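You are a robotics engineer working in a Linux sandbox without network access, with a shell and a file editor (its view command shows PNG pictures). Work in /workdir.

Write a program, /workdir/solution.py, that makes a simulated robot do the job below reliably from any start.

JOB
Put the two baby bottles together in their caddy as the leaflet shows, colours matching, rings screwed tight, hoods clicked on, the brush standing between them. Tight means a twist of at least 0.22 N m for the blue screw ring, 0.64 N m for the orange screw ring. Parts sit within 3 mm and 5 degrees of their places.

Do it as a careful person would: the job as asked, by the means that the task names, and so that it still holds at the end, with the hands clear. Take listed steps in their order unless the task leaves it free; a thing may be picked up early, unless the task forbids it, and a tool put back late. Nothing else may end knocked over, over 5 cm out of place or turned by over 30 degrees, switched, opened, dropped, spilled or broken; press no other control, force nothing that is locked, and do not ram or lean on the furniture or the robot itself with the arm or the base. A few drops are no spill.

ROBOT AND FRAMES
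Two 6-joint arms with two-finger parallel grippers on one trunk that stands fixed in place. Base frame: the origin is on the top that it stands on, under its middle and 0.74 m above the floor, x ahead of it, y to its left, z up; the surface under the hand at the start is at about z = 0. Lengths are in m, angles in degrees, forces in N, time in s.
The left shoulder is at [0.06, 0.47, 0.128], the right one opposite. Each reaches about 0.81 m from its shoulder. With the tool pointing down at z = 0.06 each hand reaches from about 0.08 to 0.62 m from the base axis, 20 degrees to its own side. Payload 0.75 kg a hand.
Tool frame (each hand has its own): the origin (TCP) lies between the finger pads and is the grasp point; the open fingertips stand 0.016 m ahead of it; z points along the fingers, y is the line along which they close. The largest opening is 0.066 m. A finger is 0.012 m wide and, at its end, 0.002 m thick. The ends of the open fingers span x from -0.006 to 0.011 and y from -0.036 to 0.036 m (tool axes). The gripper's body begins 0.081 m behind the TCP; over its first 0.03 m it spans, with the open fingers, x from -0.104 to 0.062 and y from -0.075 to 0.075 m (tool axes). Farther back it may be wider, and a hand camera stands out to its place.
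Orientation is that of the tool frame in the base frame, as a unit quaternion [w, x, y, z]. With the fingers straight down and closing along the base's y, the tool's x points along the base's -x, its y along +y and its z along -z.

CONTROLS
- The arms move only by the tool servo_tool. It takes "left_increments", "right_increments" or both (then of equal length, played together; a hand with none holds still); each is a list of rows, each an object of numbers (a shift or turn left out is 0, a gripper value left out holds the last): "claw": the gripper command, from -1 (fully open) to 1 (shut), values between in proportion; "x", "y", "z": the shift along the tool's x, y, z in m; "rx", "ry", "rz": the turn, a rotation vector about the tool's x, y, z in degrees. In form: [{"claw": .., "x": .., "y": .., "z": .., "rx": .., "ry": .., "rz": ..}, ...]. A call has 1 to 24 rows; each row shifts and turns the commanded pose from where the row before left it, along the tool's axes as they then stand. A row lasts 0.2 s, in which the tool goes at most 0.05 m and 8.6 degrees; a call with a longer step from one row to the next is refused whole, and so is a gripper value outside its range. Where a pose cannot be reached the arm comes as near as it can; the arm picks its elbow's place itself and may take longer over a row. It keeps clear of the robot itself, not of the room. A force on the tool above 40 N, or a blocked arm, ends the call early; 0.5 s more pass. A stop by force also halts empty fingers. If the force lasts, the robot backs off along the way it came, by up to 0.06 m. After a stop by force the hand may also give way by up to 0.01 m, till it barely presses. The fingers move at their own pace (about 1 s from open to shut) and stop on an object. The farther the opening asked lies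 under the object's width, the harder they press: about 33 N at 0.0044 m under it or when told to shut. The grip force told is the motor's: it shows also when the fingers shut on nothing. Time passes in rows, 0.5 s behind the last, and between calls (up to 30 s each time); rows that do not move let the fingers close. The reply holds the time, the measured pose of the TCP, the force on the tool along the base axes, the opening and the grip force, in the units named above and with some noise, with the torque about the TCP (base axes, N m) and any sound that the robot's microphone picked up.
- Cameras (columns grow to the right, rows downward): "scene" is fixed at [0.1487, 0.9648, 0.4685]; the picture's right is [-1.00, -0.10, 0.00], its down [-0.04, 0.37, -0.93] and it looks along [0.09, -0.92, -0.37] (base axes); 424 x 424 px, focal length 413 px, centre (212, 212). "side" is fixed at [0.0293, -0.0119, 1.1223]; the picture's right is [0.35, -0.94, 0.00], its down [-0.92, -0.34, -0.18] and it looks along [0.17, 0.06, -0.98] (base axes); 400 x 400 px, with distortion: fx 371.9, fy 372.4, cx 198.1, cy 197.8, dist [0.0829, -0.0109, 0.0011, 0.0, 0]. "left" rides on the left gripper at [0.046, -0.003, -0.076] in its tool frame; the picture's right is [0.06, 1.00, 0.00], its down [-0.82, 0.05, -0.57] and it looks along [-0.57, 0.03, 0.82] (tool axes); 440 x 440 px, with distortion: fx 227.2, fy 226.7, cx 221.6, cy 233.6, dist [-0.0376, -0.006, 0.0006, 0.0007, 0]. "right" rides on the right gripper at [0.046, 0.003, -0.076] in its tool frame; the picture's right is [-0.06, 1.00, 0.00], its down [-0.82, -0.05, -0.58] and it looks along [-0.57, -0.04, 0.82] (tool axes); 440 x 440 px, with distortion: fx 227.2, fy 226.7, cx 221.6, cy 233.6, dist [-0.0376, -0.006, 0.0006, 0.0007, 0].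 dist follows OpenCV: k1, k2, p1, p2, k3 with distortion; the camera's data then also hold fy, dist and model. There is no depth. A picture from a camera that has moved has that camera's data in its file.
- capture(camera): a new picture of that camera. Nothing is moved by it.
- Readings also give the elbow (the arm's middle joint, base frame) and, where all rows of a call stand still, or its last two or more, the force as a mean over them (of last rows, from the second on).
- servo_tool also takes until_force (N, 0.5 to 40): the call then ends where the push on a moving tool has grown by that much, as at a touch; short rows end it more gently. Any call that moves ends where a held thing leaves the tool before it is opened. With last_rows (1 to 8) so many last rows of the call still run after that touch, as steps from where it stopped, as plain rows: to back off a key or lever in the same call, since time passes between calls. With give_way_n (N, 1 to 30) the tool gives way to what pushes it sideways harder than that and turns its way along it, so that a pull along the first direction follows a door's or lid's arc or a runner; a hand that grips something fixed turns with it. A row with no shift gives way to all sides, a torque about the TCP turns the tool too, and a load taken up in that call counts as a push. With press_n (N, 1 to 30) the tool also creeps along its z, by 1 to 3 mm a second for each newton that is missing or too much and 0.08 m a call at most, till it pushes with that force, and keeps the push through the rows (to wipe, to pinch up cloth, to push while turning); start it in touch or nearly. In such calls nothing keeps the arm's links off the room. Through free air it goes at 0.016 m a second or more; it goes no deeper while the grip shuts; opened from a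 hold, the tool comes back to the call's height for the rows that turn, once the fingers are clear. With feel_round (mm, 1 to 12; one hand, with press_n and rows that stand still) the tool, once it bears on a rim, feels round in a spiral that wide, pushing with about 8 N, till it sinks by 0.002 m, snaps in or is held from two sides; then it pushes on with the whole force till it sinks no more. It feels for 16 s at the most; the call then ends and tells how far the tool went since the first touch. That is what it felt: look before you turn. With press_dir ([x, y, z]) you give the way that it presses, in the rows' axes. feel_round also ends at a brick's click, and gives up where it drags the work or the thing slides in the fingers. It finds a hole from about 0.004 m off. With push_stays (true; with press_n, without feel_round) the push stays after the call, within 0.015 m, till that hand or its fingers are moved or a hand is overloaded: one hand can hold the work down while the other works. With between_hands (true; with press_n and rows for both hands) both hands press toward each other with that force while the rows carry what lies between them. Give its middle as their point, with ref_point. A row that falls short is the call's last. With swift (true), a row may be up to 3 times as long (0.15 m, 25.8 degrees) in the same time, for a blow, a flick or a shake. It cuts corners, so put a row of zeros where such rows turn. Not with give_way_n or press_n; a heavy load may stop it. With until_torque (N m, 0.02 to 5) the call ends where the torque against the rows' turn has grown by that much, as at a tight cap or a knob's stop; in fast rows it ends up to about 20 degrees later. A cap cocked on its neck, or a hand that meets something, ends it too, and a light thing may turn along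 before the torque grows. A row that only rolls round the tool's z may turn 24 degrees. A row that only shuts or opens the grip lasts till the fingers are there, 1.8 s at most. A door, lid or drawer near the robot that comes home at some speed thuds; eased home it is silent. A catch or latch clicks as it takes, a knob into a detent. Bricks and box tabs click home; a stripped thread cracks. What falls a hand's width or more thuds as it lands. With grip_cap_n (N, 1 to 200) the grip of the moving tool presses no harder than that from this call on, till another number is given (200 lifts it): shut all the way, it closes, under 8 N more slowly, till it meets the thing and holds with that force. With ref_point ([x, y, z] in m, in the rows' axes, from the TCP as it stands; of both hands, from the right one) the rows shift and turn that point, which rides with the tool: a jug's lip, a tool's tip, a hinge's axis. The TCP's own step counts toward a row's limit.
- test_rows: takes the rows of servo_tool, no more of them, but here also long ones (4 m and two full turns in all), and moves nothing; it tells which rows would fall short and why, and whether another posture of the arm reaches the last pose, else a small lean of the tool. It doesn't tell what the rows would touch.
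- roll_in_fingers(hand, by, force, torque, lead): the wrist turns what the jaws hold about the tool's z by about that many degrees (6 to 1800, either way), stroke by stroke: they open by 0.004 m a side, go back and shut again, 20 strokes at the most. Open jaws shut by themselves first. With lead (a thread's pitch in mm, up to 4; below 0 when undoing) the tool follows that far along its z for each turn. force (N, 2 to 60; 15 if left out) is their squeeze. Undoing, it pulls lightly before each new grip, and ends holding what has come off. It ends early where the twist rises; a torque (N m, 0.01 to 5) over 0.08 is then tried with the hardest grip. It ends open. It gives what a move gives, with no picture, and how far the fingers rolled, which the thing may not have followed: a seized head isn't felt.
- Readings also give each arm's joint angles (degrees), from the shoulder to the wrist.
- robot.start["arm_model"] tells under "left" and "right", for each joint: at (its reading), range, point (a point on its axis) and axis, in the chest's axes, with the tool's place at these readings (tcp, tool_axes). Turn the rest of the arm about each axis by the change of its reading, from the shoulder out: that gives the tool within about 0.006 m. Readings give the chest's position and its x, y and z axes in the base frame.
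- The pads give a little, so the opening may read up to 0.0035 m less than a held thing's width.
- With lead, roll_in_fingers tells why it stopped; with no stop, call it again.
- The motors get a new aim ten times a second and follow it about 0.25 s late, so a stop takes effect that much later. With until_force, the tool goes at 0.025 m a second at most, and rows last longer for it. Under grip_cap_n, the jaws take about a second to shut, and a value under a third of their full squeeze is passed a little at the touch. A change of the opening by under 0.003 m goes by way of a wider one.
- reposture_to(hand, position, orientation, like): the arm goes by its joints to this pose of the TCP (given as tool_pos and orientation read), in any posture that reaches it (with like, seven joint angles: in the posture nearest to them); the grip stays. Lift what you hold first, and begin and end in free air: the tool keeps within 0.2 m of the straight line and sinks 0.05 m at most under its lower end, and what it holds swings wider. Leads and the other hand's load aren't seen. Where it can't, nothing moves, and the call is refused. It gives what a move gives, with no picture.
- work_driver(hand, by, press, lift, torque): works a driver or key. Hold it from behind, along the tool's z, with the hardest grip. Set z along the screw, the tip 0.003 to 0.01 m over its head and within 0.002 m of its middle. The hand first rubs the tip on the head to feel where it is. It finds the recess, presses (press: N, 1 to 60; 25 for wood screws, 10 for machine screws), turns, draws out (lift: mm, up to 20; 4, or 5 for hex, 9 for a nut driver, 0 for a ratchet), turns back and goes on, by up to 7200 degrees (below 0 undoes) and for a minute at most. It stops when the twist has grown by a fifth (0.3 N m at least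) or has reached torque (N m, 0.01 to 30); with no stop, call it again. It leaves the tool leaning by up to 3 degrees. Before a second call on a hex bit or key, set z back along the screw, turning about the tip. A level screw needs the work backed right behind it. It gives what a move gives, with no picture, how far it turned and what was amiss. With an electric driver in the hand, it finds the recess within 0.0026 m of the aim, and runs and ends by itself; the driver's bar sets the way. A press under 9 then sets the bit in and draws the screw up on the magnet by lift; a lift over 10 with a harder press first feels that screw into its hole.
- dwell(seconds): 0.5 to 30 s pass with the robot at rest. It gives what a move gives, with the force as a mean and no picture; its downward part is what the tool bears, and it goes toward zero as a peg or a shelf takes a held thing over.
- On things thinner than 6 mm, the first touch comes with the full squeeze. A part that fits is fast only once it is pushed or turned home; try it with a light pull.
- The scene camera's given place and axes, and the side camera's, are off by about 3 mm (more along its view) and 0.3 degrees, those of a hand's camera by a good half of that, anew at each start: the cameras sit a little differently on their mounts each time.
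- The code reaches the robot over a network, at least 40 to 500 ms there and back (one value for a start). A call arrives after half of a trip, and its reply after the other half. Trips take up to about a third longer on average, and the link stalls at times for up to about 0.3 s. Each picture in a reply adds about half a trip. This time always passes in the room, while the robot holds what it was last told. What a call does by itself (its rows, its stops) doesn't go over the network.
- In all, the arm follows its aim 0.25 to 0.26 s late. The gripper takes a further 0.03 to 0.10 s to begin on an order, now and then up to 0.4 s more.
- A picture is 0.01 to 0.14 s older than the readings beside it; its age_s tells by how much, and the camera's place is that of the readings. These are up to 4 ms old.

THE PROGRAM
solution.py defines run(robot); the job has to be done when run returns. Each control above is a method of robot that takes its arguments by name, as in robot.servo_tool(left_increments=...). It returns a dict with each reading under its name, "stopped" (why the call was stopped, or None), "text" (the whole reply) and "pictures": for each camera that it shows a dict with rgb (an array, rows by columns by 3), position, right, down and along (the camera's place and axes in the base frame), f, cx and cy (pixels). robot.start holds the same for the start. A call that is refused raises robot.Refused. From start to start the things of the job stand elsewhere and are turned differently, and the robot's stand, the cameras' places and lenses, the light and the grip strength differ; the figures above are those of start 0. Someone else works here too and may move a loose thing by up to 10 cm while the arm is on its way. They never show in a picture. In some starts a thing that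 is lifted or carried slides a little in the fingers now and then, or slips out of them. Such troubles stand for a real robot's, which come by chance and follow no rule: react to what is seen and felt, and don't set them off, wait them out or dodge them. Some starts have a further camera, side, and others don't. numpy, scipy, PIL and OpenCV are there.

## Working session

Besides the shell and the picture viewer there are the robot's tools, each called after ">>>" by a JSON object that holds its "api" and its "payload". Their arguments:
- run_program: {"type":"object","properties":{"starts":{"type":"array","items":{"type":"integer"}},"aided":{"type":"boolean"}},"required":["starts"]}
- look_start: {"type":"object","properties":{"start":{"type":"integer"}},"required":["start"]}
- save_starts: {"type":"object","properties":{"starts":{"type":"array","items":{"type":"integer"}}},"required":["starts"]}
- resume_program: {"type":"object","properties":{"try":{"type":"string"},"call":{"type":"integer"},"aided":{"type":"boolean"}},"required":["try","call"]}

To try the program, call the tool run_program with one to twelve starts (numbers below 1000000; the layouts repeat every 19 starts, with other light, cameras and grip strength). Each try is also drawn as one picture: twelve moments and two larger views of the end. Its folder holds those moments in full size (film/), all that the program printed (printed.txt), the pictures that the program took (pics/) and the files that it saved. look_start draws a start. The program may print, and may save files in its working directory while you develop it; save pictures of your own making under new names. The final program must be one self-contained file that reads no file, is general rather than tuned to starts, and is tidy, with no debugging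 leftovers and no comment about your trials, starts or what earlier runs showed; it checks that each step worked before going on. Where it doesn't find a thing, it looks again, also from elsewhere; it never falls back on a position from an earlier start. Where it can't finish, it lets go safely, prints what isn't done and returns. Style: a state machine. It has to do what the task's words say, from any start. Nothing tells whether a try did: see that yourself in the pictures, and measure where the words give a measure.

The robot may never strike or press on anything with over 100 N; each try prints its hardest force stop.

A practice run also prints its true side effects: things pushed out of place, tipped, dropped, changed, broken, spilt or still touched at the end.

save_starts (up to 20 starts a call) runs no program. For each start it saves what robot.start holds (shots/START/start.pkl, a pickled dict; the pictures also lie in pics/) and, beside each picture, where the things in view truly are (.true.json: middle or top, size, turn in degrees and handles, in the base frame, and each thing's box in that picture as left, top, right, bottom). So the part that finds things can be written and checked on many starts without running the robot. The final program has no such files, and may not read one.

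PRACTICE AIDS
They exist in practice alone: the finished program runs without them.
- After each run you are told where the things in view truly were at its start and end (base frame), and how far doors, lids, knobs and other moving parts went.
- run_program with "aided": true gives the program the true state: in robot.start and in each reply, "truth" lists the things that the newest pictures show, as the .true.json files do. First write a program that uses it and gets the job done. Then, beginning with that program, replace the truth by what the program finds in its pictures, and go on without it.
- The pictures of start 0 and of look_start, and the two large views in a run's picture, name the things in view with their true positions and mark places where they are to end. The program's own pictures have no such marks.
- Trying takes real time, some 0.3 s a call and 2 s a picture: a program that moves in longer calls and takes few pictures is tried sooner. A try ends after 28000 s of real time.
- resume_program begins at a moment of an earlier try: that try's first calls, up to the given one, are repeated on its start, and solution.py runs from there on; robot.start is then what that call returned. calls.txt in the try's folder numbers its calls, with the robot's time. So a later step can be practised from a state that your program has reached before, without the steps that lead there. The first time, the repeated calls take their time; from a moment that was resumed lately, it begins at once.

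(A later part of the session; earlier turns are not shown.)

```bash
cd /workdir; wc -l src/*.py; cat src/a_head.py src/b_arm.py
```

```text
   81 src/a_head.py
  281 src/b_arm.py
  213 src/c_shapes.py
   81 src/d_space.py
   98 src/e_view.py
  175 src/f_calib.py
  159 src/g_find.py
  170 src/h_scene.py
  225 src/i_grip.py
   99 src/j_crew.py
  341 src/k_job.py
 1923 total
"""Assembles two baby bottles in their caddy: bottles, vent tubes, teats, rings, hoods, brush.

The hand cameras find the caddy, which also calibrates both arms, and then the parts. A state
machine fetches one part after the other, checks the grip, places the part and checks its seat.
Lengths are in metres and angles in radians unless a name says otherwise.
"""
import collections
import functools
import itertools

import cv2
import numpy as np
from scipy.optimize import least_squares
from scipy.spatial.transform import Rotation

DEG = np.pi / 180
UP = np.array([0.0, 0.0, 1.0])
SIDES = ("left", "right")
OTHER = {"left": "right", "right": "left"}


class Trouble(Exception):
    """A step did not work; the state machine decides what follows."""


def norm(v):
    return np.sqrt(np.square(v).sum(-1))


def cross(a, b):
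    a, b = np.asarray(a), np.asarray(b)
    return a[..., [1, 2, 0]] * b[..., [2, 0, 1]] - a[..., [2, 0, 1]] * b[..., [1, 2, 0]]


def unit(v):
    return v / np.maximum(norm(v), 1e-12)[..., None]


def turn(vector):
    return cv2.Rodrigues(np.asarray(vector, float))[0]


def turn_of(matrix):
    return Rotation.from_matrix(matrix).as_rotvec()


def about_y(a):
    c, s = np.cos(a), np.sin(a)
    return np.array([[c, 0, s], [0, 1, 0], [-s, 0, c]])


def about_z(a):
    c, s = np.cos(a), np.sin(a)
    return np.array([[c, -s, 0], [s, c, 0], [0, 0, 1]])


def flat(angle):
    return np.array([np.cos(angle), np.sin(angle), 0.0])


def wrap(angle):
    return (angle + np.pi) % (2 * np.pi) - np.pi


def angle_between(a, b):
    return float(np.arccos(np.clip(a @ b, -1, 1)))


def aligning(a, b):
    """The smallest turn that takes direction a to direction b."""
    axis = cross(a, b)
    if norm(axis) < 1e-9:
        return np.eye(3) if a @ b > 0 else turn(np.pi * unit(cross(a, [0.6, 0.8, 0.1])))
    return turn(unit(axis) * angle_between(a, b))


def facing(heading, pitch=0.0):
    """Tool axes: fingers down, then leaned by pitch toward the heading; they close across it."""
    return about_z(heading) @ about_y(-pitch) @ np.diag([-1.0, 1.0, -1.0])


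# ---------------------------------------------------------------------------------------- arms

SHOULDER = {"left": np.array([0.06, 0.47, 0.1279]), "right": np.array([0.06, -0.47, 0.1279])}
JOINT_SIGN = {"left": np.array([-1.0, 1, 1, -1, 1, -1]), "right": np.ones(6)}
UPPER_ARM, UPPER_ARM_BEND, FOREARM, HAND = 0.30585, 11.22 * DEG, 0.3, 0.1998
JOINT_LOW = np.array([-170, -100, 18, -168, -101, -168]) * DEG
JOINT_HIGH = np.array([170, 68, 170, 168, 122, 168]) * DEG
STRAIGHT_WRIST = 12 * DEG
FRICTION_BAND = np.array([0.22, 0.55, 0.42, 0.06, 0.06, 0.2]) * DEG
JOINT_STIFFNESS = np.array([43.0, 265, 227, 78, 37, 10.4])
AIM_SCATTER = 0.14 * DEG
USUAL_SAG = np.array([0, -1.1, -0.6, 0, 0, 0]) * DEG
SAG_RANGE = np.array([0.6, 1.4, 1.2, 0.8, 0.8, 0.8]) * DEG
FULL_GAP = 0.066
ASKED_STOPS = ("as much as was asked", "the amount asked")


def within_limits(q, spare=0.0):
    return q is not None and (q > JOINT_LOW + spare).all() and (q < JOINT_HIGH - spare).all() and abs(q[4]) > STRAIGHT_WRIST + spare


def outreach(q):
    """How far the wrist stands out from the arm's upright axis."""
    return UPPER_ARM * np.sin(q[1] + UPPER_ARM_BEND) + FOREARM * np.sin(q[1] + q[2])


def flipped(q):
    """The other posture of the wrist for the same pose of the tool."""
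    return np.array([*q[:3], wrap(q[3] + np.pi), -q[4], wrap(q[5] + np.pi)])


class Chain:
    """The kinematics of one arm, whose base may be shifted and tilted a little."""

    def __init__(self, side, base_error=np.zeros(5)):
        self.shoulder, self.base = SHOULDER[side] + base_error[:3], turn([*base_error[3:], 0])

    def links(self, q):
        """Elbow, wrist, TCP, tool axes and the six joint axes."""
        waist = self.base @ about_z(q[0])
        elbow = self.shoulder + waist @ about_y(q[1] + UPPER_ARM_BEND)[:, 2] * UPPER_ARM
        fore = waist @ about_y(q[1] + q[2])
        wrist = elbow + fore[:, 2] * FOREARM
        hand = fore @ about_z(q[3]) @ about_y(q[4])
        axes = np.array([waist[:, 2], waist[:, 1], waist[:, 1], fore[:, 2], hand[:, 1], hand[:, 2]])
        return elbow, wrist, wrist + hand[:, 2] * HAND, hand @ about_z(q[5]), axes

    def pose(self, q):
        return self.links(q)[2:4]

    def jacobian(self, q):
        elbow, wrist, tcp, _, axes = self.links(q)
        pivots = np.array([self.shoulder, self.shoulder, elbow, wrist, wrist, wrist])
        return np.vstack([cross(axes, tcp - pivots).T, axes.T])

    def posture(self, p, R, bent_back=False):
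        """The joint angles that put the tool at p, R, or None."""
        w = (p - R[:, 2] * HAND - self.shoulder) @ self.base
        reach = np.hypot(w[0], w[1])
        c = (reach ** 2 + w[2] ** 2 - UPPER_ARM ** 2 - FOREARM ** 2) / (2 * UPPER_ARM * FOREARM)
        if abs(c) > 1:
            return None
        bend, waist = np.arccos(c), np.arctan2(w[1], w[0])
        lean = np.arctan2(reach, w[2]) - np.arctan2(FOREARM * np.sin(bend), UPPER_ARM + FOREARM * np.cos(bend))
        M = (self.base @ about_z(waist) @ about_y(lean + bend)).T @ R
        q = np.array([waist, lean - UPPER_ARM_BEND, bend + UPPER_ARM_BEND, np.arctan2(M[1, 2], M[0, 2]),
                      np.arccos(np.clip(M[2, 2], -1, 1)), np.arctan2(M[2, 1], -M[2, 0])])
        return flipped(q) if bent_back else q

    def straight(self, q, p, R, step=0.02, spare=-4 * DEG):
        """Postures along the straight way from q to the pose p, R, or None where it breaks off."""
        p0, R0 = self.pose(q)
        swing = turn_of(R0.T @ R)
        count = max(1, int(np.ceil(max(norm(p - p0) / step, norm(swing) / (6 * DEG)))))
        path = []
        for t in np.arange(1, count + 1) / count:
            following = self.posture(p0 + (p - p0) * t, R0 @ turn(swing * t), q[4] < 0)
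            if not within_limits(following, spare) or np.abs(following - q).max() > 30 * DEG:
                return None
            q = following
            path.append(q)
        return path


class Arm:
    """One arm. Postures are true ones: the reading plus the calibrated offset of each joint."""

    def __init__(self, link, side):
        self.link, self.side = link, side
        self.nominal = Chain(side)
        self.calibrate(np.zeros(17))
        self.sag = USUAL_SAG.copy()
        self.aim, self.aim_known, self.gap_asked = self.joints_read(), False, None

    def calibrate(self, errors):
        """Takes the errors of the six joints, of the camera's mount (six) and of the base (five)."""
        self.errors, self.offset, self.chain = errors, errors[:6], Chain(self.side, errors[12:])

    def reading(self, name):
        return self.link.state[f"{self.side}_{name}"]

    def joints_read(self):
        """The joint readings, refined by the finer reading of the tool's pose."""
        coarse = np.array(self.reading("joint angles"))[[0, 1, 3, 4, 5, 6]] * DEG * JOINT_SIGN[self.side]
        R = Rotation.from_quat(np.roll(self.reading("orientation"), -1)).as_matrix()
        p0, R0 = self.nominal.pose(coarse)
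        weight = np.repeat([12.0, 0.7], 3)
        A = np.vstack([self.nominal.jacobian(coarse) * weight[:, None], np.eye(6)])
        b = np.r_[np.r_[self.reading("tool_pos") - p0, turn_of(R @ R0.T)] * weight, np.zeros(6)]
        return coarse + np.linalg.lstsq(A, b, rcond=None)[0]

    @property
    def q(self):
        return self.joints_read() + self.offset

    @property
    def pose(self):
        return self.chain.pose(self.q)

    @property
    def gap(self):
        return self.reading("finger_gap")

    @property
    def force(self):
        return np.array(self.link.state.get(f"{self.side}_mean force", self.reading("ft_force")))

    @property
    def twist(self):
        """The torque on the tool about the vertical."""
        return self.reading("ft_torque")[2]

    def rows_to(self, aims, step):
        """Rows that take the commanded posture through the aims, none of them too long."""
        rows = []
        for aim in aims:
            start, count = self.aim, 1
            while True:
                poses = [self.nominal.pose(start + (aim - start) * i / count) for i in range(count + 1)]
                part = np.array([np.r_[A.T @ (b - a), turn_of(A.T @ B) / DEG] for (a, A), (b, B) in zip(poses, poses[1:])])
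                excess = max(norm(part[:, :3]).max() / step, norm(part[:, 3:]).max() / 8.4)
                if excess <= 1:
                    break
                count = max(count + 1, int(count * excess))
            rows += [dict(zip(("x", "y", "z", "rx", "ry", "rz"), map(float, row))) for row in part]
            self.aim = aim
        return rows

    def send(self, rows, **options):
        """Plays the rows; returns whether a touch or a twist that was asked for ended them."""
        for i in range(0, len(rows), 24):
            reply = self.link.call("servo_tool", **{f"{self.side}_increments": rows[i:i + 24]}, **options)
            stopped = reply["stopped"] or "out of reach" * ("out of reach" in reply["text"])
            if stopped:
                self.aim, self.aim_known = self.joints_read() + self.sag * ("now the measured" not in stopped), False
                self.gap_asked = None
                if not any(stop in stopped for stop in ASKED_STOPS):
                    raise Trouble(f"{self.side} arm: {stopped.split(';')[0]}")
                return True
        return False

    def follow(self, path, step=0.035, rest=2, load=np.zeros(6), **options):
        """Moves through the postures while the tool exerts a load (force and torque, base axes).

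        Each joint is led by its friction band and by what it will give way under the load.
        """
        q, lead, aims = self.q, np.zeros(6), []
        start = q
        for following in path:
            moved = np.abs(following - q) > 0.04 * DEG
            lead, q = np.where(moved, np.sign(following - q), lead), np.where(moved, following, q)
            torque = load @ self.chain.jacobian(following)
            friction = np.where(lead != 0, lead, np.clip(torque, -1, 1)) * FRICTION_BAND
            aims.append(following - self.offset + self.sag + friction + torque / JOINT_STIFFNESS)
        stopped = self.send(self.rows_to(aims, step) + [{}] * rest, **options)
        if rest >= 2 and not stopped and not load.any():
            surprise = np.clip(path[-1] - self.q, -0.8 * DEG, 0.8 * DEG)
            self.sag += surprise * np.abs(lead) * np.where(np.abs(path[-1] - start) > 3 * DEG, 0.7, 0.35)
            self.sag = np.clip(self.sag, USUAL_SAG - SAG_RANGE, USUAL_SAG + SAG_RANGE)
        return stopped

    def travel(self, corners):
        """Moves briskly through postures; where the wrist turns over, the robot leads it by its joints."""
        if not self.aim_known:
            self.reposture(self.q)
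        path, q = [], self.q
        for corner in corners:
            if q[4] * corner[4] < 0:
                shares = np.clip((abs(q[4]) + np.array([-1, 1]) * STRAIGHT_WRIST) / abs(corner[4] - q[4]), 0, 1)
                before, after = q + np.outer(shares, corner - q)
                self.follow(path + [before], step=0.045, rest=1)
                self.reposture(after)
                path, q = [], after
            path += [q + 0.93 * (corner - q)] * (corner is corners[-1]) + [corner]
            q = corner
        self.follow(path, step=0.045)

    def slide(self, p, R=None, step=0.02, **options):
        """Moves the tool along a straight line."""
        path = self.chain.straight(self.q, p, self.pose[1] if R is None else R, step)
        if path is None:
            raise Trouble(f"the {self.side} arm cannot follow a straight line here")
        return self.follow(path, step=step + 0.015, **options)

    def reach_for(self, p, R):
        """Moves the tool toward a pose along a straight line, as far as the arm can."""
        start = self.pose[0]
        for share in (1, 0.8, 0.6, 0.4, 0.2):
            path = self.chain.straight(self.q, start + share * (p - start), R)
            if path:
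                self.follow(path)
                break

    def settle(self, p, R, across, along, point=np.zeros(3), tries=3):
        """Trims the pose until a point of the tool is where it would be with the tool at p, R.

        The big joints move only where the wrist cannot do it, since each move of theirs scatters.
        """
        weight = 1 / np.array([across, across, along, 1.6 * DEG, 1.6 * DEG, 2 * DEG])
        for _ in range(tries):
            q = self.q
            p0, R0 = self.chain.pose(q)
            error = np.r_[p + R @ point - p0 - R0 @ point, turn_of(R @ R0.T)] * weight
            if max(norm(error[:2]), abs(error[2]), norm(error[3:])) < 1:
                return True
            if norm(p - p0) > 0.012 or norm(turn_of(R @ R0.T)) > 5 * DEG:
                self.slide(p, R)
                continue
            J = self.chain.jacobian(q)
            J[:3] += cross(J[3:].T, R0 @ point).T
            J *= weight[:, None]
            choices = []
            for big in itertools.product((False, True), repeat=3):
                free = np.array(big + (True,) * 3)
                A = np.vstack([J[:, free], np.eye(free.sum()) / (10 * DEG)])
                change = np.zeros(6)
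                change[free] = np.linalg.lstsq(A, np.r_[error, np.zeros(free.sum())], rcond=None)[0]
                cost = np.sum((error - J @ change) ** 2) + 0.15 * np.sum((J[:, free] * AIM_SCATTER) ** 2)
                choices.append((cost, change))
            self.follow([q + min(choices, key=lambda c: c[0])[1]])
        return False

    def relax(self):
        """Commands the posture that the arm has, so that it stops pushing."""
        self.follow([self.q], rest=1)

    def set_gap(self, gap):
        if gap != self.gap_asked:
            self.gap_asked = gap
            self.send([{"claw": float(np.clip(1 - 2 * gap / FULL_GAP, -1, 1))}])

    def reposture(self, q):
        """Goes by the joints to a posture, which also makes the commanded pose known exactly."""
        aim = q - self.offset + self.sag
        p, R = self.nominal.pose(aim)
        self.link.call("reposture_to", hand=self.side, position=p.tolist(),
                       orientation=np.roll(Rotation.from_matrix(R).as_quat(), 1).tolist(),
                       like=np.insert(aim * JOINT_SIGN[self.side] / DEG, 2, 0).tolist())
        self.aim, self.aim_known = aim, True


class Link:
    """The connection to the robot, with its latest readings."""

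    def __init__(self, robot):
        self.robot, self.state, self.sounds = robot, robot.start, []
        self.arms = {side: Arm(self, side) for side in SIDES}

    def call(self, name, **arguments):
        try:
            reply = getattr(self.robot, name)(**arguments)
        except self.robot.Refused as refusal:
            raise Trouble(f"the robot refused {name}: {refusal}") from refusal
        if "left_tool_pos" in reply:
            self.state = reply
        self.sounds += [line for line in reply["text"].splitlines() if line.startswith("heard")]
        return reply

    def heard(self, sound):
        return any(sound in line for line in self.sounds)
```

```bash
cd /workdir; cat src/i_grip.py src/j_crew.py
```

```text
# --------------------------------------------------------------------------------------- grips

PAD = np.array([0.002, 0.0, 0.010])
IN_VIEW = np.array([-0.04, 0.0, 0.06])
SPIN_STEP = 15 * DEG
TILTS = np.array([0, *(sign * tilt for tilt in (10, 20, 30, 45, 60, 75, 90, 105, 120, 135, 150, 165) for sign in (1, -1)), 180]) * DEG
UPRIGHT_TILTS = np.array([0, 10, 20, 30, 40, 50]) * DEG
PARK = np.array([0, -25, 95, 0, 100, 0]) * DEG
HOVER = 0.075
PITCH_COST = 80 * DEG
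AWKWARD = 6.0
# Where a part is gripped: its width there, and how near its foot the fingers may come.
GRIP_SITE = {"bottle": (0.0432, 0.103), "tube": (0.042, 0.0635), "teat": (0.0336, 0.0055), "ring": (0.0554, 0.004),
             "hood": (0.056, 0.008), "brush": (0.0152, 0.098)}
TURNING_SITES = {"bottle": [(0.0542, 0.015), (0.0542, 0.06)], "tube": [(0.0076, 0.008), (0.0076, 0.035)],
                 "brush": [(0.0152, 0.005), (0.0152, 0.05)]}
HOLDING_SITE = (0.0542, 0.057)

Station = collections.namedtuple("Station", "cost side grip way path")


class Grip:
    """How a hand holds a part: the part's pose in the tool frame, and its width between the fingers."""

    def __init__(self, part, width, lowest, tilt, pad=PAD):
        axes = facing(0, tilt).T
        height = lowest + max(0.016 - pad[2], 0) * max(np.cos(tilt), 0) + 0.008 * abs(np.sin(tilt))
        self.held, self.width, self.tilt = part.at(pad - height * axes[:, 2], axes), width, tilt
        self.opening = min(width + 0.014, FULL_GAP) if width else 0.0

    def suits_hand(self):
        balls = hand_balls(self.width)
        gaps = Solids([self.held]).distance(balls[:, :3]) - balls[:, 3]
        return gaps[:-2 * len(FINGER_BALLS)].min() > 0.004 and gaps.min() > -0.003

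    def tool_near(self, pose, R):
        """The tool's pose, with axes as near to R as may be, when the part has this pose."""
        R = aligning(R @ self.held.axis, pose.axis) @ R
        p = pose.foot - R @ self.held.foot
        fingers = placed(hand_balls(self.opening)[-2 * len(FINGER_BALLS):], p, R)
        return p + UP * np.clip(0.003 - np.min(fingers[:, 2] - fingers[:, 3]), 0, 0.004), R

    def tools_around(self, pose):
        """The tool's poses all around the part, clockwise."""
        leaning = norm(pose.axis[:2]) > 0.2
        axes = about_z(np.arctan2(pose.axis[1], pose.axis[0]) * leaning) @ about_y(angle_between(pose.axis, UP))
        return [self.tool_near(pose, axes @ about_z(-spin) @ self.held.axes.T) for spin in np.arange(0, 2 * np.pi, SPIN_STEP)]

    def part_at(self, p, R):
        return self.held.at(p + R @ self.held.foot, R @ self.held.axes)

    def take(self, pose, p, R):
        """Notes where the part lies in the hand; the fingers keep it midway between them."""
        foot, axes = R.T @ (pose.foot - p), R.T @ pose.axes
        self.held = pose.at(foot * [1, 0, 1], aligning(axes[:, 2], unit(axes[:, 2] * [1, 0, 1])) @ axes)


def strain(path):
    """A cost for postures near the end of a joint's range, of the arm's reach or of the wrist's bend."""
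    if not all(within_limits(q, 2 * DEG) and outreach(q) > 0.1 for q in path) or np.abs(path - path[0]).max() > 50 * DEG:
        return np.inf
    spare = np.minimum(path - JOINT_LOW, JOINT_HIGH - path)
    spare[:, 4] = np.minimum(spare[:, 4], np.abs(path[:, 4]) - STRAIGHT_WRIST)
    return np.square(np.maximum(1 - spare / (np.array([20, 15, 30, 25, 15, 25]) * DEG), 0)).sum(1).max() + 0.2 * (path[0, 4] < 0)


def from_above(p, R):
    return [p, p + 0.4 * HOVER * UP, p + HOVER * UP]


def from_behind(p, R):
    back = p - 0.055 * R[:, 2]
    return [p, back, back + HOVER * UP]


def in_the_air(p, R):
    return [p]


def cheapest(stations):
    return min(filter(None, stations), key=lambda station: station.cost, default=None)


def longest_run(stations):
    """The longest row of neighbouring stations that an arm can pass through in one go."""
    runs = [[]]
    for station in stations * 2:
        if not station or (runs[-1] and np.abs(station.path[0] - runs[-1][-1].path[0]).max() > 40 * DEG):
            runs.append([])
        runs[-1] += [station] if station else []
    return max(runs, key=len)


class Planner:
    """Chooses arms, grips and postures."""

    def __init__(self, arms, scene):
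        self.arms, self.scene = arms, scene

    def stations(self, side, grip, pose, things, way=from_above, other=None):
        """The ways in which an arm can get at a part in this pose; None stands for each that fails."""
        chain, hand = self.arms[side].chain, hand_balls(grip.opening)
        other = mirrored(OTHER[side], PARK) if other is None else other
        space = Space(chain, hand, things, arm_balls(self.arms[OTHER[side]].chain, other, hand_balls(FULL_GAP)))
        margins = np.full(LINKS + len(hand), 0.03)
        margins[FINGERS] = 0.014

        def station(p, R):
            height = (hand[:, :3] @ R[2] + p[2] - hand[:, 3]) / margins[LINKS:]
            palm_height = height[:-2 * len(FINGER_BALLS)]
            if height.min() < 0.14 or palm_height.min() < 0.33:
                return None
            path = [chain.posture(point, R) for point in way(p, R)]
            if any(q is None for q in path):
                return None
            path = min(np.array(path), np.array([flipped(q) for q in path]), key=strain)
            if strain(path) == np.inf:
                return None
            room = np.r_[space.gaps(path).min(0) / margins, palm_height]
            if room.min() < 0.14:
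                return None
            return Station(np.sum(np.maximum(1 - room, 0) ** 3) + strain(path) + angle_between(R[:, 2], -UP) / PITCH_COST, side, grip, way, path)
        return [station(p, R) for p, R in grip.tools_around(pose)]

    def reachable(self, side, grip, pose, part, way=from_above):
        """The stations at which an arm gets at a part in this pose."""
        things = self.scene.things() if way is in_the_air else self.scene.around(pose, part)
        return list(filter(None, self.stations(side, grip, pose, things, way)))

    def nearest(self, stations, start=None):
        """The best of some stations, with the cost of getting there added; or None."""
        return cheapest(s._replace(cost=s.cost + 0.4 * travel(self.arms[s.side].q if start is None else start, s.path[-1])) for s in stations)

    def transfer(self, holds, source, target, reachable):
        """The best station to pick a part up at, with a hold that can also put it down; with the whole cost."""
        best = None
        for side, grip in holds:
            least = sum(abs(angle_between(pose.axis, UP) - abs(grip.tilt)) for pose in (source, target)) / PITCH_COST
            pick = (not best or least < best.cost) and self.nearest(reachable(side, grip, source))
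            place = pick and self.nearest(reachable(side, grip, target), pick.path[-1])
            best = cheapest([best, place and pick._replace(cost=pick.cost + place.cost)])
        return best

    def rests(self, part):
        """Poses for a part on free spots of the table, the handiest first."""
        spots = TABLE_SPOTS[(TABLE_SPOTS[:, 0] > 0.1) & (np.abs(TABLE_SPOTS[:, 1]) < 0.38)]
        room = np.minimum(self.scene.solids(part).distance(spots + 0.015 * UP), 0.1)
        chosen = []
        for i in np.argsort(0.15 * norm(spots - TABLE_MIDDLE) - room):
            if room[i] > part.shape.height / 2 + 0.015 and len(chosen) < 5 and all(norm(spots[i] - spot) > 0.1 for spot in chosen):
                chosen.append(spots[i])
        ends = [UP] * (part.kind not in ("tube", "brush")) + [-UP] * (part.axis[2] < -0.9 and part.kind != "brush")
        return [resting(part, spot, axis) for spot in chosen for axis in ends + rest_axes(part, True)[1::2]]

    def fetching(self, part, target):
        """Where to pick a part up and where to take it: to its target, or else to a free spot for a better grip."""
        def holds_at(site):
            grips = [Grip(part, *site, tilt) for tilt in TILTS]
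            return [(side, grip) for grip in grips if grip.suits_hand() for side in SIDES]
        reachable = functools.cache(lambda side, grip, pose: self.reachable(side, grip, pose, part))
        holds = holds_at(GRIP_SITE[part.kind])
        direct = self.transfer(holds, part, target, reachable)
        if direct and direct.cost < AWKWARD:
            return direct, target
        others = [hold for site in TURNING_SITES.get(part.kind, []) for hold in holds_at(site)]
        firsts, seconds = ([hold for hold in some if reachable(*hold, pose)] for some, pose in ((holds + others, part), (holds, target)))
        options = [(direct.cost, direct, target)] if direct else []
        for rest in self.rests(part):
            first = self.transfer(firsts, part, rest, reachable)
            second = first and self.transfer(seconds, rest, target, reachable)
            options += [(first.cost + (second.cost if second else 3 * AWKWARD), first, rest)] if first else []
            if sum(cost < 3 * AWKWARD for cost, *_ in options) > 8:
                break
        return min(options, key=lambda option: option[0], default=(0, None, None))[1:]

    def upright_stations(self, part, site, pad=PAD, way=from_above, sides=SIDES):
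        """All stations at a standing part, for the least tilts that have any."""
        found = []
        for tilt in UPRIGHT_TILTS:
            if not found or tilt / PITCH_COST < cheapest(found).cost:
                grip = Grip(part, *site, tilt, pad)
                found += [station for side in sides for station in self.reachable(side, grip, part, part, way)]
        if not found:
            raise Trouble(f"no arm can get at the {part}")
        return found

    def viewpoints(self, part, side):
        """Postures from which an arm sees a part from near by, and from two directions if it can."""
        top = part.middle + UP * min(part.shape.height * abs(part.axis[2]) / 2, 0.04)
        found = self.upright_stations(part.at(top, np.eye(3)), (FULL_GAP, 0.0), IN_VIEW, in_the_air, [side])
        first = self.nearest(found).path[0]
        ahead = self.arms[side].chain.pose(first)[1][:, 0]
        others = [s for s in found if angle_between(self.arms[side].chain.pose(s.path[0])[1][:, 0], ahead) > 70 * DEG]
        return [first, self.nearest(others, first).path[0]] if others else [first]

    def stroke(self, ring, side, wanted, other=None):
        """The best row of stations along which an arm can turn a ring, with its cost."""
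        best = np.inf, []
        for tilt in UPRIGHT_TILTS:
            grip = Grip(ring, *GRIP_SITE["ring"], tilt, PAD * [0, 0, 1])
            run = longest_run(self.stations(side, grip, ring, self.scene.around(ring, ring), other=other))
            count = min(len(run), int(wanted / SPIN_STEP) + 1)
            for part in (run[i:i + count] for i in range(len(run) - count + 1) if count > 1):
                cost = np.mean([station.cost for station in part]) + wanted / SPIN_STEP / (count - 1) / 2
                best = min(best, (cost, part), key=lambda option: option[0])
        return best

    def running_down(self, ring):
        _, stroke = min((self.stroke(ring, side, 300 * DEG) for side in SIDES), key=lambda option: option[0])
        if not stroke:
            raise Trouble(f"no arm can turn the {ring}")
        return stroke

    def tightening(self, bottle, ring):
        """A station for one arm to hold the bottle from the side, and a stroke for the other."""
        grip, options = Grip(bottle, *HOLDING_SITE, 90 * DEG, np.array([0, 0, 0.004])), []
        for side in SIDES:
            for hold in sorted(self.reachable(side, grip, bottle, bottle, from_behind), key=lambda s: s.cost)[:3]:
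                cost, stroke = self.stroke(ring, OTHER[side], 45 * DEG, hold.path[0])
                options += [(hold.cost + cost, hold, stroke)] * bool(stroke)
        if not options:
            raise Trouble(f"the arms cannot hold the {bottle} and turn its ring")
        return min(options, key=lambda option: option[0])[1:]


# ------------------------------------------------------------------------------- moves and looks

GUARD = 12
EMPTY = 0.003
SURVEY = np.array([[3, -35, 132, -48, 71, 62], [-5, -14, 110, -40, 107, 127], [-10, 0, 86, -2, 103, 80],
                   [-63, 32, 29, 11, 114, 92], [-92, -52, 121, 24, 116, 19], [-95, 4, 84, 25, 94, 7],
                   [-80, 20, 50, -1, 102, -130], [-67, -40, 108, -6, 92, -89]]) * DEG
SURVEY_CHANGES = np.array([[0, 0, 0, 0, 0, 0], [8, -3, 0, 0, -8, 25], [-6, -3, 0, 8, 3, -25]]) * DEG
# Until the things are found, the arms keep out of all the room that they might take up.
SHAPES["unseen"] = Block(560, [(-600, 0), (600, 0), (600, 165), (-600, 165)])
UNSEEN = [Thing("unseen", foot=TABLE_MIDDLE),
          *(Thing("leaflet", foot=np.array([0.47, y, 0.0]), axes=about_z(-90 * DEG)) for y in (-0.2, 0.2))]


class Crew:
    """The two arms at work in the scene: travelling, looking, closing in on a part and backing off."""

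    def __init__(self, robot):
        self.link = Link(robot)
        self.arms, self.scene = self.link.arms, Scene()
        self.grey = {side: np.zeros(2) for side in SIDES}
        self.engaged = {}

    def look(self, arm):
        picture = self.link.call("capture", camera=arm.side)["pictures"][arm.side]
        view = View(picture, arm.side, arm.joints_read(), arm.gap, arm.errors)
        view.grey = self.grey[arm.side]
        return view

    def go(self, arm, goal, carried=None, grip=None, unseen=()):
        """Takes an arm, and what it carries, along a free way to a posture."""
        other, hand = self.arms[OTHER[arm.side]], hand_balls(arm.gap)
        if other.side not in self.engaged and not self.is_parked(other) and not np.array_equal(goal, mirrored(arm.side, PARK)):
            self.park(other, unseen)
        if carried:
            hand = np.vstack([hand, placed(carried.shape.balls, grip.held.foot, grip.held.axes)])
        things = self.scene.things(carried) + list(unseen)
        way = Space(arm.chain, hand, things, arm_balls(other.chain, other.q, hand_balls(other.gap))).route(arm.q, goal)
        if way is None:
            raise Trouble(f"the {arm.side} arm finds no free way")
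        arm.travel(way)

    def is_parked(self, arm):
        return np.abs(arm.q - mirrored(arm.side, PARK)).max() < 5 * DEG

    def park(self, arm, unseen=()):
        if not self.is_parked(arm):
            self.go(arm, mirrored(arm.side, PARK), unseen=unseen)

    def tour(self, arm, round_number):
        """Pictures of the whole table from above; each round looks from slightly different places."""
        arm.set_gap(FULL_GAP)
        views = []
        for q in SURVEY + SURVEY_CHANGES[round_number % len(SURVEY_CHANGES)]:
            self.go(arm, mirrored(arm.side, q), unseen=UNSEEN if self.scene.leaflet is None else ())
            views.append(self.look(arm))
        self.grey[arm.side][:] = np.median(np.vstack([view.table_chroma() for view in views]), 0)
        return views

    def views_from(self, arm, postures):
        arm.set_gap(FULL_GAP)
        views = []
        for q in postures:
            self.go(arm, q)
            views.append(self.look(arm))
        return views

    def arrive(self, station):
        """Brings an arm to the outer end of a station's way."""
        arm = self.arms[station.side]
        arm.set_gap(station.grip.opening)
        self.go(arm, station.path[-1])
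        return arm

    def close_in(self, station, pose):
        """Moves the open hand along the station's way until its fingers are around the part."""
        arm = self.arms[station.side]
        self.engaged[arm.side] = station
        p, R = station.grip.tool_near(pose, arm.chain.pose(station.path[0])[1])
        near = station.way(p, R)[1]
        arm.settle(np.r_[near[:2], arm.pose[0][2]], R, across=0.004, along=0.02, point=PAD, tries=2)
        arm.slide(near, R)
        arm.settle(near, R, across=0.0018, along=0.005, point=PAD)
        if arm.slide(p, R, step=0.01, until_force=GUARD):
            raise Trouble(f"the {arm.side} hand touched something beside the {pose}")
        arm.settle(p, R, across=0.0012, along=0.0013, point=PAD)

    def back_off(self, arm):
        """Lets go and leaves along the way that the hand came."""
        station = self.engaged.pop(arm.side, None)
        if station:
            arm.relax()
            if arm.gap > EMPTY:
                arm.set_gap(max(station.grip.opening, arm.gap_asked or 0))
            p, R = arm.pose
            for point in station.way(p, R)[1:] if station.way is from_behind else [p + HOVER * UP]:
                arm.reach_for(point, R)
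```

```bash
cd /workdir; cat src/k_job.py
```

```text
# ------------------------------------------------------------------------------ the state machine

MOST_TROUBLES = 30
MOST_FETCHES = 8
# For each part: from how far above its seat it is guided, and how high it may stay when it is home.
PLACING = {"bottle": (0.030, 0.007), "tube": (0.013, 0.0035), "teat": (0.011, 0.003), "ring": (0.026, 0.006),
           "hood": (0.016, 0.004), "brush": (0.030, 0.007)}
TWIST_NEEDED = {"blue": 0.22, "orange": 0.64}
TWIST_MARGIN = 0.1
TIGHT_RING_HEIGHT = 0.116
THREAD_SWEEP = 590 * DEG


def pressing(force, twist=0.0):
    """The load of a tool that presses down and twists clockwise."""
    return np.array([0, 0, -force, 0, 0, -twist], float)


class Job:
    """Each state is a method that does one thing, checks it and returns the next state."""

    def __init__(self, robot):
        self.crew = Crew(robot)
        self.arms, self.scene = self.crew.arms, self.crew.scene
        self.planner = Planner(self.arms, self.scene)
        self.fastened, self.fetches, self.troubles, self.rounds = set(), collections.Counter(), 0, 0
        self.slot = self.part = self.target = self.station = self.carried = None
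        self.to_seat = False

    @property
    def arm(self):
        return self.arms[self.station.side]

    def run(self):
        state = self.survey
        while state:
            try:
                state = state()
            except Trouble as trouble:
                print(f"{state.__name__}: {trouble}")
                self.troubles += 1
                if self.troubles > MOST_TROUBLES + 3:
                    break
                state = self.recover if self.troubles < MOST_TROUBLES else self.give_up
        left = [" ".join(filter(None, slot[::-1])) for slot in self.open_slots()]
        print("Not done: " + ", ".join(left) if left else "The job is done.")

    def open_slots(self):
        return [slot for slot in SLOTS if slot not in self.scene.seated or (slot[0] in ("ring", "hood") and slot not in self.fastened)]

    def close_views(self, part):
        return self.crew.views_from(self.arm, self.planner.viewpoints(part, self.station.side))

    # Finding the things.

    def survey(self):
        """Looks the table over with both arms, calibrates them on the caddy and finds everything."""
        self.rounds += 1
        views = [view for arm in self.arms.values() for view in self.crew.tour(arm, self.rounds - 1)]
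        calibration = Calibration(views)
        if not calibration.solve():
            raise Trouble("the caddy was not seen well enough")
        for side, arm in self.arms.items():
            arm.calibrate(calibration.errors[side])
        self.scene.caddy = calibration.caddy
        if not self.scene.take_stock(views):
            raise Trouble("not everything was found")
        return self.choose

    def search(self):
        """Looks for the parts in doubt, first with the arm that worked last."""
        self.rounds += 1
        views = []
        for side in (self.station.side, OTHER[self.station.side]) if self.station else SIDES:
            views += self.crew.tour(self.arms[side], self.rounds - 1)
            self.scene.track_caddy(views)
            if self.scene.take_stock(views):
                return self.choose
        raise Trouble("not found: " + ", ".join(map(str, self.scene.doubted)))

    def choose(self):
        """Takes up the first step of the leaflet that is not done."""
        if self.scene.caddy is None:
            return self.survey
        if self.scene.doubted or self.scene.stand is None or self.scene.leaflet is None:
            return self.search
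        if not self.open_slots():
            return self.finish
        self.slot = self.open_slots()[0]
        self.fetches[self.slot] += 1
        if self.fetches[self.slot] > MOST_FETCHES:
            return self.give_up
        if self.slot in self.scene.seated:
            self.part = self.scene.seated[self.slot]
            return self.run_down if self.part.kind == "ring" else self.click
        self.part = self.scene.part_for(self.slot)
        seat = self.scene.seat(self.slot, self.part)
        self.station, self.target = self.planner.fetching(self.part, seat)
        if not self.station:
            self.scene.doubt(self.part)
            raise Trouble(f"no arm can bring the {self.part} to its place")
        self.to_seat = self.target is seat
        return self.approach

    # Moving a part.

    def approach(self):
        """Brings the open hand over the part and makes sure that the part is still there."""
        part, expected = self.part, self.part.middle
        arm = self.crew.arrive(self.station)
        p, R = arm.pose
        if R[2, 2] > -0.8:
            arm.slide(p - 0.5 * HOVER * UP)
        if not self.scene.confirm(part, [self.crew.look(arm)]):
            if not self.scene.confirm(part, self.close_views(part)):
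                self.scene.doubt(part)
                raise Trouble(f"the {part} is not where it was")
            self.crew.arrive(self.station)
        return self.grasp if norm(part.middle - expected) < 0.006 else self.choose

    def grasp(self):
        arm, part, grip = self.arm, self.part, self.station.grip
        self.crew.close_in(self.station, part)
        expected = part.middle
        if not self.scene.confirm(part, [self.crew.look(arm)], GONE) or norm(part.middle - expected) > 0.005:
            self.scene.doubt(part)
            raise Trouble(f"the {part} is not between the fingers")
        arm.settle(*grip.tool_near(part, arm.pose[1]), across=0.0015, along=0.0015, point=PAD, tries=2)
        arm.set_gap(0)
        if abs(arm.gap - grip.width + 0.001) > 0.004:
            self.scene.doubt(part)
            raise Trouble(f"the fingers did not close on the {part}")
        grip.take(part, *arm.pose)
        self.carried = part
        self.crew.link.sounds.clear()
        return self.carry

    def carry(self):
        """Lifts the part and takes it over its target, or over a free spot if this grip cannot get there."""
        arm, part, grip = self.arm, self.part, self.station.grip
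        if self.crew.engaged.pop(arm.side, None):
            p, R = arm.pose
            arm.reach_for(p + HOVER * UP, R)
        for target in itertools.chain([self.target], self.planner.rests(part)):
            station = self.planner.nearest(self.planner.reachable(arm.side, grip, target, part))
            if station:
                self.station, self.target, self.to_seat = station, target, self.to_seat and target is self.target
                self.crew.go(arm, station.path[-1], part, grip)
                return self.put_down
        raise Trouble(f"there is no place to put the {part}")

    def tool_at_target(self):
        """Looks at the part in the hand and at the caddy; returns where the tool has to go."""
        arm, part, grip = self.arm, self.part, self.station.grip
        view = self.crew.look(arm)
        if arm.gap < EMPTY:
            raise Trouble(f"the {part} is no longer in the hand")
        pose, support = held_fit(grip.part_at(*view.tool), view, self.scene.solids(part))
        if support > GONE:
            grip.take(pose, *view.tool)
        part.move_to(grip.part_at(*view.tool))
        if self.to_seat:
            if not self.scene.track_caddy([view]):
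                raise Trouble("the caddy is not where it was")
            self.target = self.scene.seat(self.slot, part)
        return grip.tool_near(self.target, arm.chain.pose(self.station.path[0])[1])

    def put_down(self):
        """Lines the part up just above its place and lowers it till it bears; tries anew if it catches."""
        arm, part, grip = self.arm, self.part, self.station.grip
        entry, slack = PLACING[part.kind] if self.to_seat else (0.012, 0.008)
        p, R = self.tool_at_target()
        self.crew.engaged[arm.side] = self.station
        arm.settle(p + HOVER * UP, R, across=0.005, along=0.01, point=grip.held.foot, tries=2)
        for _ in range(4):
            arm.slide(p + entry * UP, R)
            arm.settle(p + entry * UP, R, across=0.002, along=0.004, point=grip.held.foot, tries=2)
            p, R = self.tool_at_target()
            arm.settle(p + entry * UP, R, across=0.0006, along=0.004, point=grip.held.foot, tries=5)
            bottom = np.r_[arm.pose[0][:2], p[2] - 0.004 * self.to_seat]
            arm.slide(bottom, step=0.005, until_force=GUARD)
            part.move_to(grip.part_at(*arm.pose))
            if arm.pose[0][2] < p[2] + slack:
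                self.carried = None
                part.move_to(self.target)
                self.crew.back_off(arm)
                return self.check_seat if self.to_seat else self.check_rest
            arm.slide(p + (entry + 0.012) * UP, R)
        raise Trouble(f"the {part} does not go down to its place")

    def check_rest(self):
        if not self.scene.confirm(self.part, self.close_views(self.part)):
            self.scene.doubt(self.part)
            raise Trouble(f"the {self.part} did not stay where it was put")
        return self.choose

    def check_seat(self):
        """A part that does not sit right stays a loose one, to be fetched and placed again."""
        part = self.part
        part.move_to(self.scene.seat(self.slot, part))
        views = self.close_views(part)
        self.scene.track_caddy(views)
        sits = self.scene.in_seat(self.slot, part, views)
        if sits is None:
            self.scene.doubt(part)
        if not sits:
            raise Trouble(f"the {part} does not sit in its place")
        return self.choose

    # Fastening.

    def ring_in_place(self):
        return self.part.at(np.r_[self.part.centre_at(NECK_HEIGHT)[:2], TIGHT_RING_HEIGHT], np.eye(3))

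    def wind_back(self, arm, stroke):
        """Takes the open hand back around the ring to the start of its stroke."""
        arm.set_gap(FULL_GAP)
        path = [station.path[0] for station in stroke]
        reached = int(np.argmin([travel(arm.q, q) for q in path]))
        arm.follow(path[reached::-1])
        arm.settle(*arm.chain.pose(path[0]), across=0.001, along=0.0015, point=PAD)

    def run_down(self):
        """One hand turns the ring down, pressing so that the well keeps the bottle from turning along."""
        ring = self.ring_in_place()
        stroke = self.planner.running_down(ring)
        self.station = stroke[0]
        arm = self.crew.arrive(self.station)
        self.crew.close_in(self.station, ring)
        for count in range(int(np.ceil(THREAD_SWEEP / SPIN_STEP / (len(stroke) - 1)))):
            if count:
                self.wind_back(arm, stroke)
            self.grip_ring(arm)
            arm.follow([arm.q], load=pressing(15), rest=1)
            resisted = arm.follow([station.path[0] for station in stroke[1:]], load=pressing(15), until_torque=0.15)
            arm.relax()
            if resisted:
                break
        self.crew.back_off(arm)
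        return self.tighten

    def grip_ring(self, arm):
        arm.set_gap(0)
        if abs(arm.gap - GRIP_SITE["ring"][0] + 0.001) > 0.005:
            raise Trouble(f"the fingers did not close on the {self.part}")

    def tighten(self):
        """One hand holds the bottle and feels the twist while the other turns the ring."""
        ring, wanted = self.ring_in_place(), TWIST_NEEDED[self.slot[1]] + TWIST_MARGIN
        bottle = self.scene.seated["bottle", self.slot[1]].at(np.r_[ring.foot[:2], SEAT_HEIGHT["bottle"]], np.eye(3))
        hold, stroke = self.planner.tightening(bottle, ring)
        holder = self.crew.arrive(hold)
        self.crew.close_in(hold, bottle)
        holder.set_gap(0)
        if abs(holder.gap - HOLDING_SITE[0] + 0.001) > 0.005:
            raise Trouble(f"the fingers did not close on the {bottle}")
        turner, sweep = self.crew.arrive(stroke[0]), SPIN_STEP * (len(stroke) - 1)
        self.crew.close_in(stroke[0], ring)
        for count in range(int(THREAD_SWEEP / sweep)):
            if count:
                self.wind_back(turner, stroke)
            self.grip_ring(turner)
            if self.twist_ring(holder, turner, ring, sweep, wanted):
                self.fastened.add(self.slot)
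                break
        for arm in (turner, holder):
            self.crew.back_off(arm)
        if self.slot not in self.fastened:
            raise Trouble(f"the {ring} does not become tight")
        self.part.move_to(ring)
        return self.choose

    def twist_ring(self, holder, turner, ring, sweep, wanted):
        """Turns in small steps; returns whether the holding hand came to feel the wanted twist."""
        (p, R), held, unloaded = turner.pose, holder.q, holder.twist
        angle, twist = 0.0, 0.0
        while angle < sweep and twist < wanted:
            angle += (2 if twist > 0.1 else 4) * DEG
            swing = about_z(-angle)
            q = turner.chain.posture(ring.foot + swing @ (p - ring.foot), swing @ R, turner.q[4] < 0)
            if not within_limits(q, -3 * DEG):
                break
            if twist > 0.1:
                holder.follow([held], load=pressing(0, -twist), rest=0)
            turner.follow([q], load=pressing(4, twist))
            twist = max(unloaded - holder.twist, 0.0)
        for share in (0.5, 0.0):
            holder.follow([held], load=pressing(0, -share * twist), rest=0)
            turner.follow([turner.q], load=pressing(0, share * twist), rest=1)
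        return twist >= wanted

    def click(self):
        """Presses the hood down with the shut fingers until it is heard to snap on."""
        hood, link = self.part, self.crew.link
        if not link.heard("snap"):
            self.station = self.planner.nearest(self.planner.upright_stations(hood, (0.0, hood.shape.height + 0.003)))
            arm = self.crew.arrive(self.station)
            self.crew.close_in(self.station, hood)
            p, R = arm.pose
            touching = arm.chain.straight(arm.q, p - 0.004 * UP, R)
            for force in (4, 10, 18, 26):
                if touching and not link.heard("snap"):
                    arm.follow(touching, step=0.006, load=pressing(force))
            self.crew.back_off(arm)
        if not link.heard("snap"):
            del self.scene.seated[self.slot]
            raise Trouble(f"the {hood} did not click")
        self.fastened.add(self.slot)
        return self.choose

    # Ending.

    def finish(self):
        for arm in self.arms.values():
            self.crew.park(arm)

    def recover(self):
        """Goes on with a part that is still in the hand; otherwise frees the hands and starts the step anew."""
        if self.carried and self.arm.gap > EMPTY:
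            return self.carry
        lost, self.carried = self.carried, None
        over_seat = lost and self.to_seat and norm((self.station.grip.part_at(*self.arm.pose).middle - self.target.middle)[:2]) < 0.02
        for side in reversed(list(self.crew.engaged)):
            self.crew.back_off(self.arms[side])
        if over_seat:
            return self.check_seat
        if lost:
            self.scene.doubt(lost)
            lost.foot = None
        return self.choose

    def give_up(self):
        for side in reversed(list(self.crew.engaged)):
            self.crew.back_off(self.arms[side])
        return self.finish


def run(robot):
    Job(robot).run()
```

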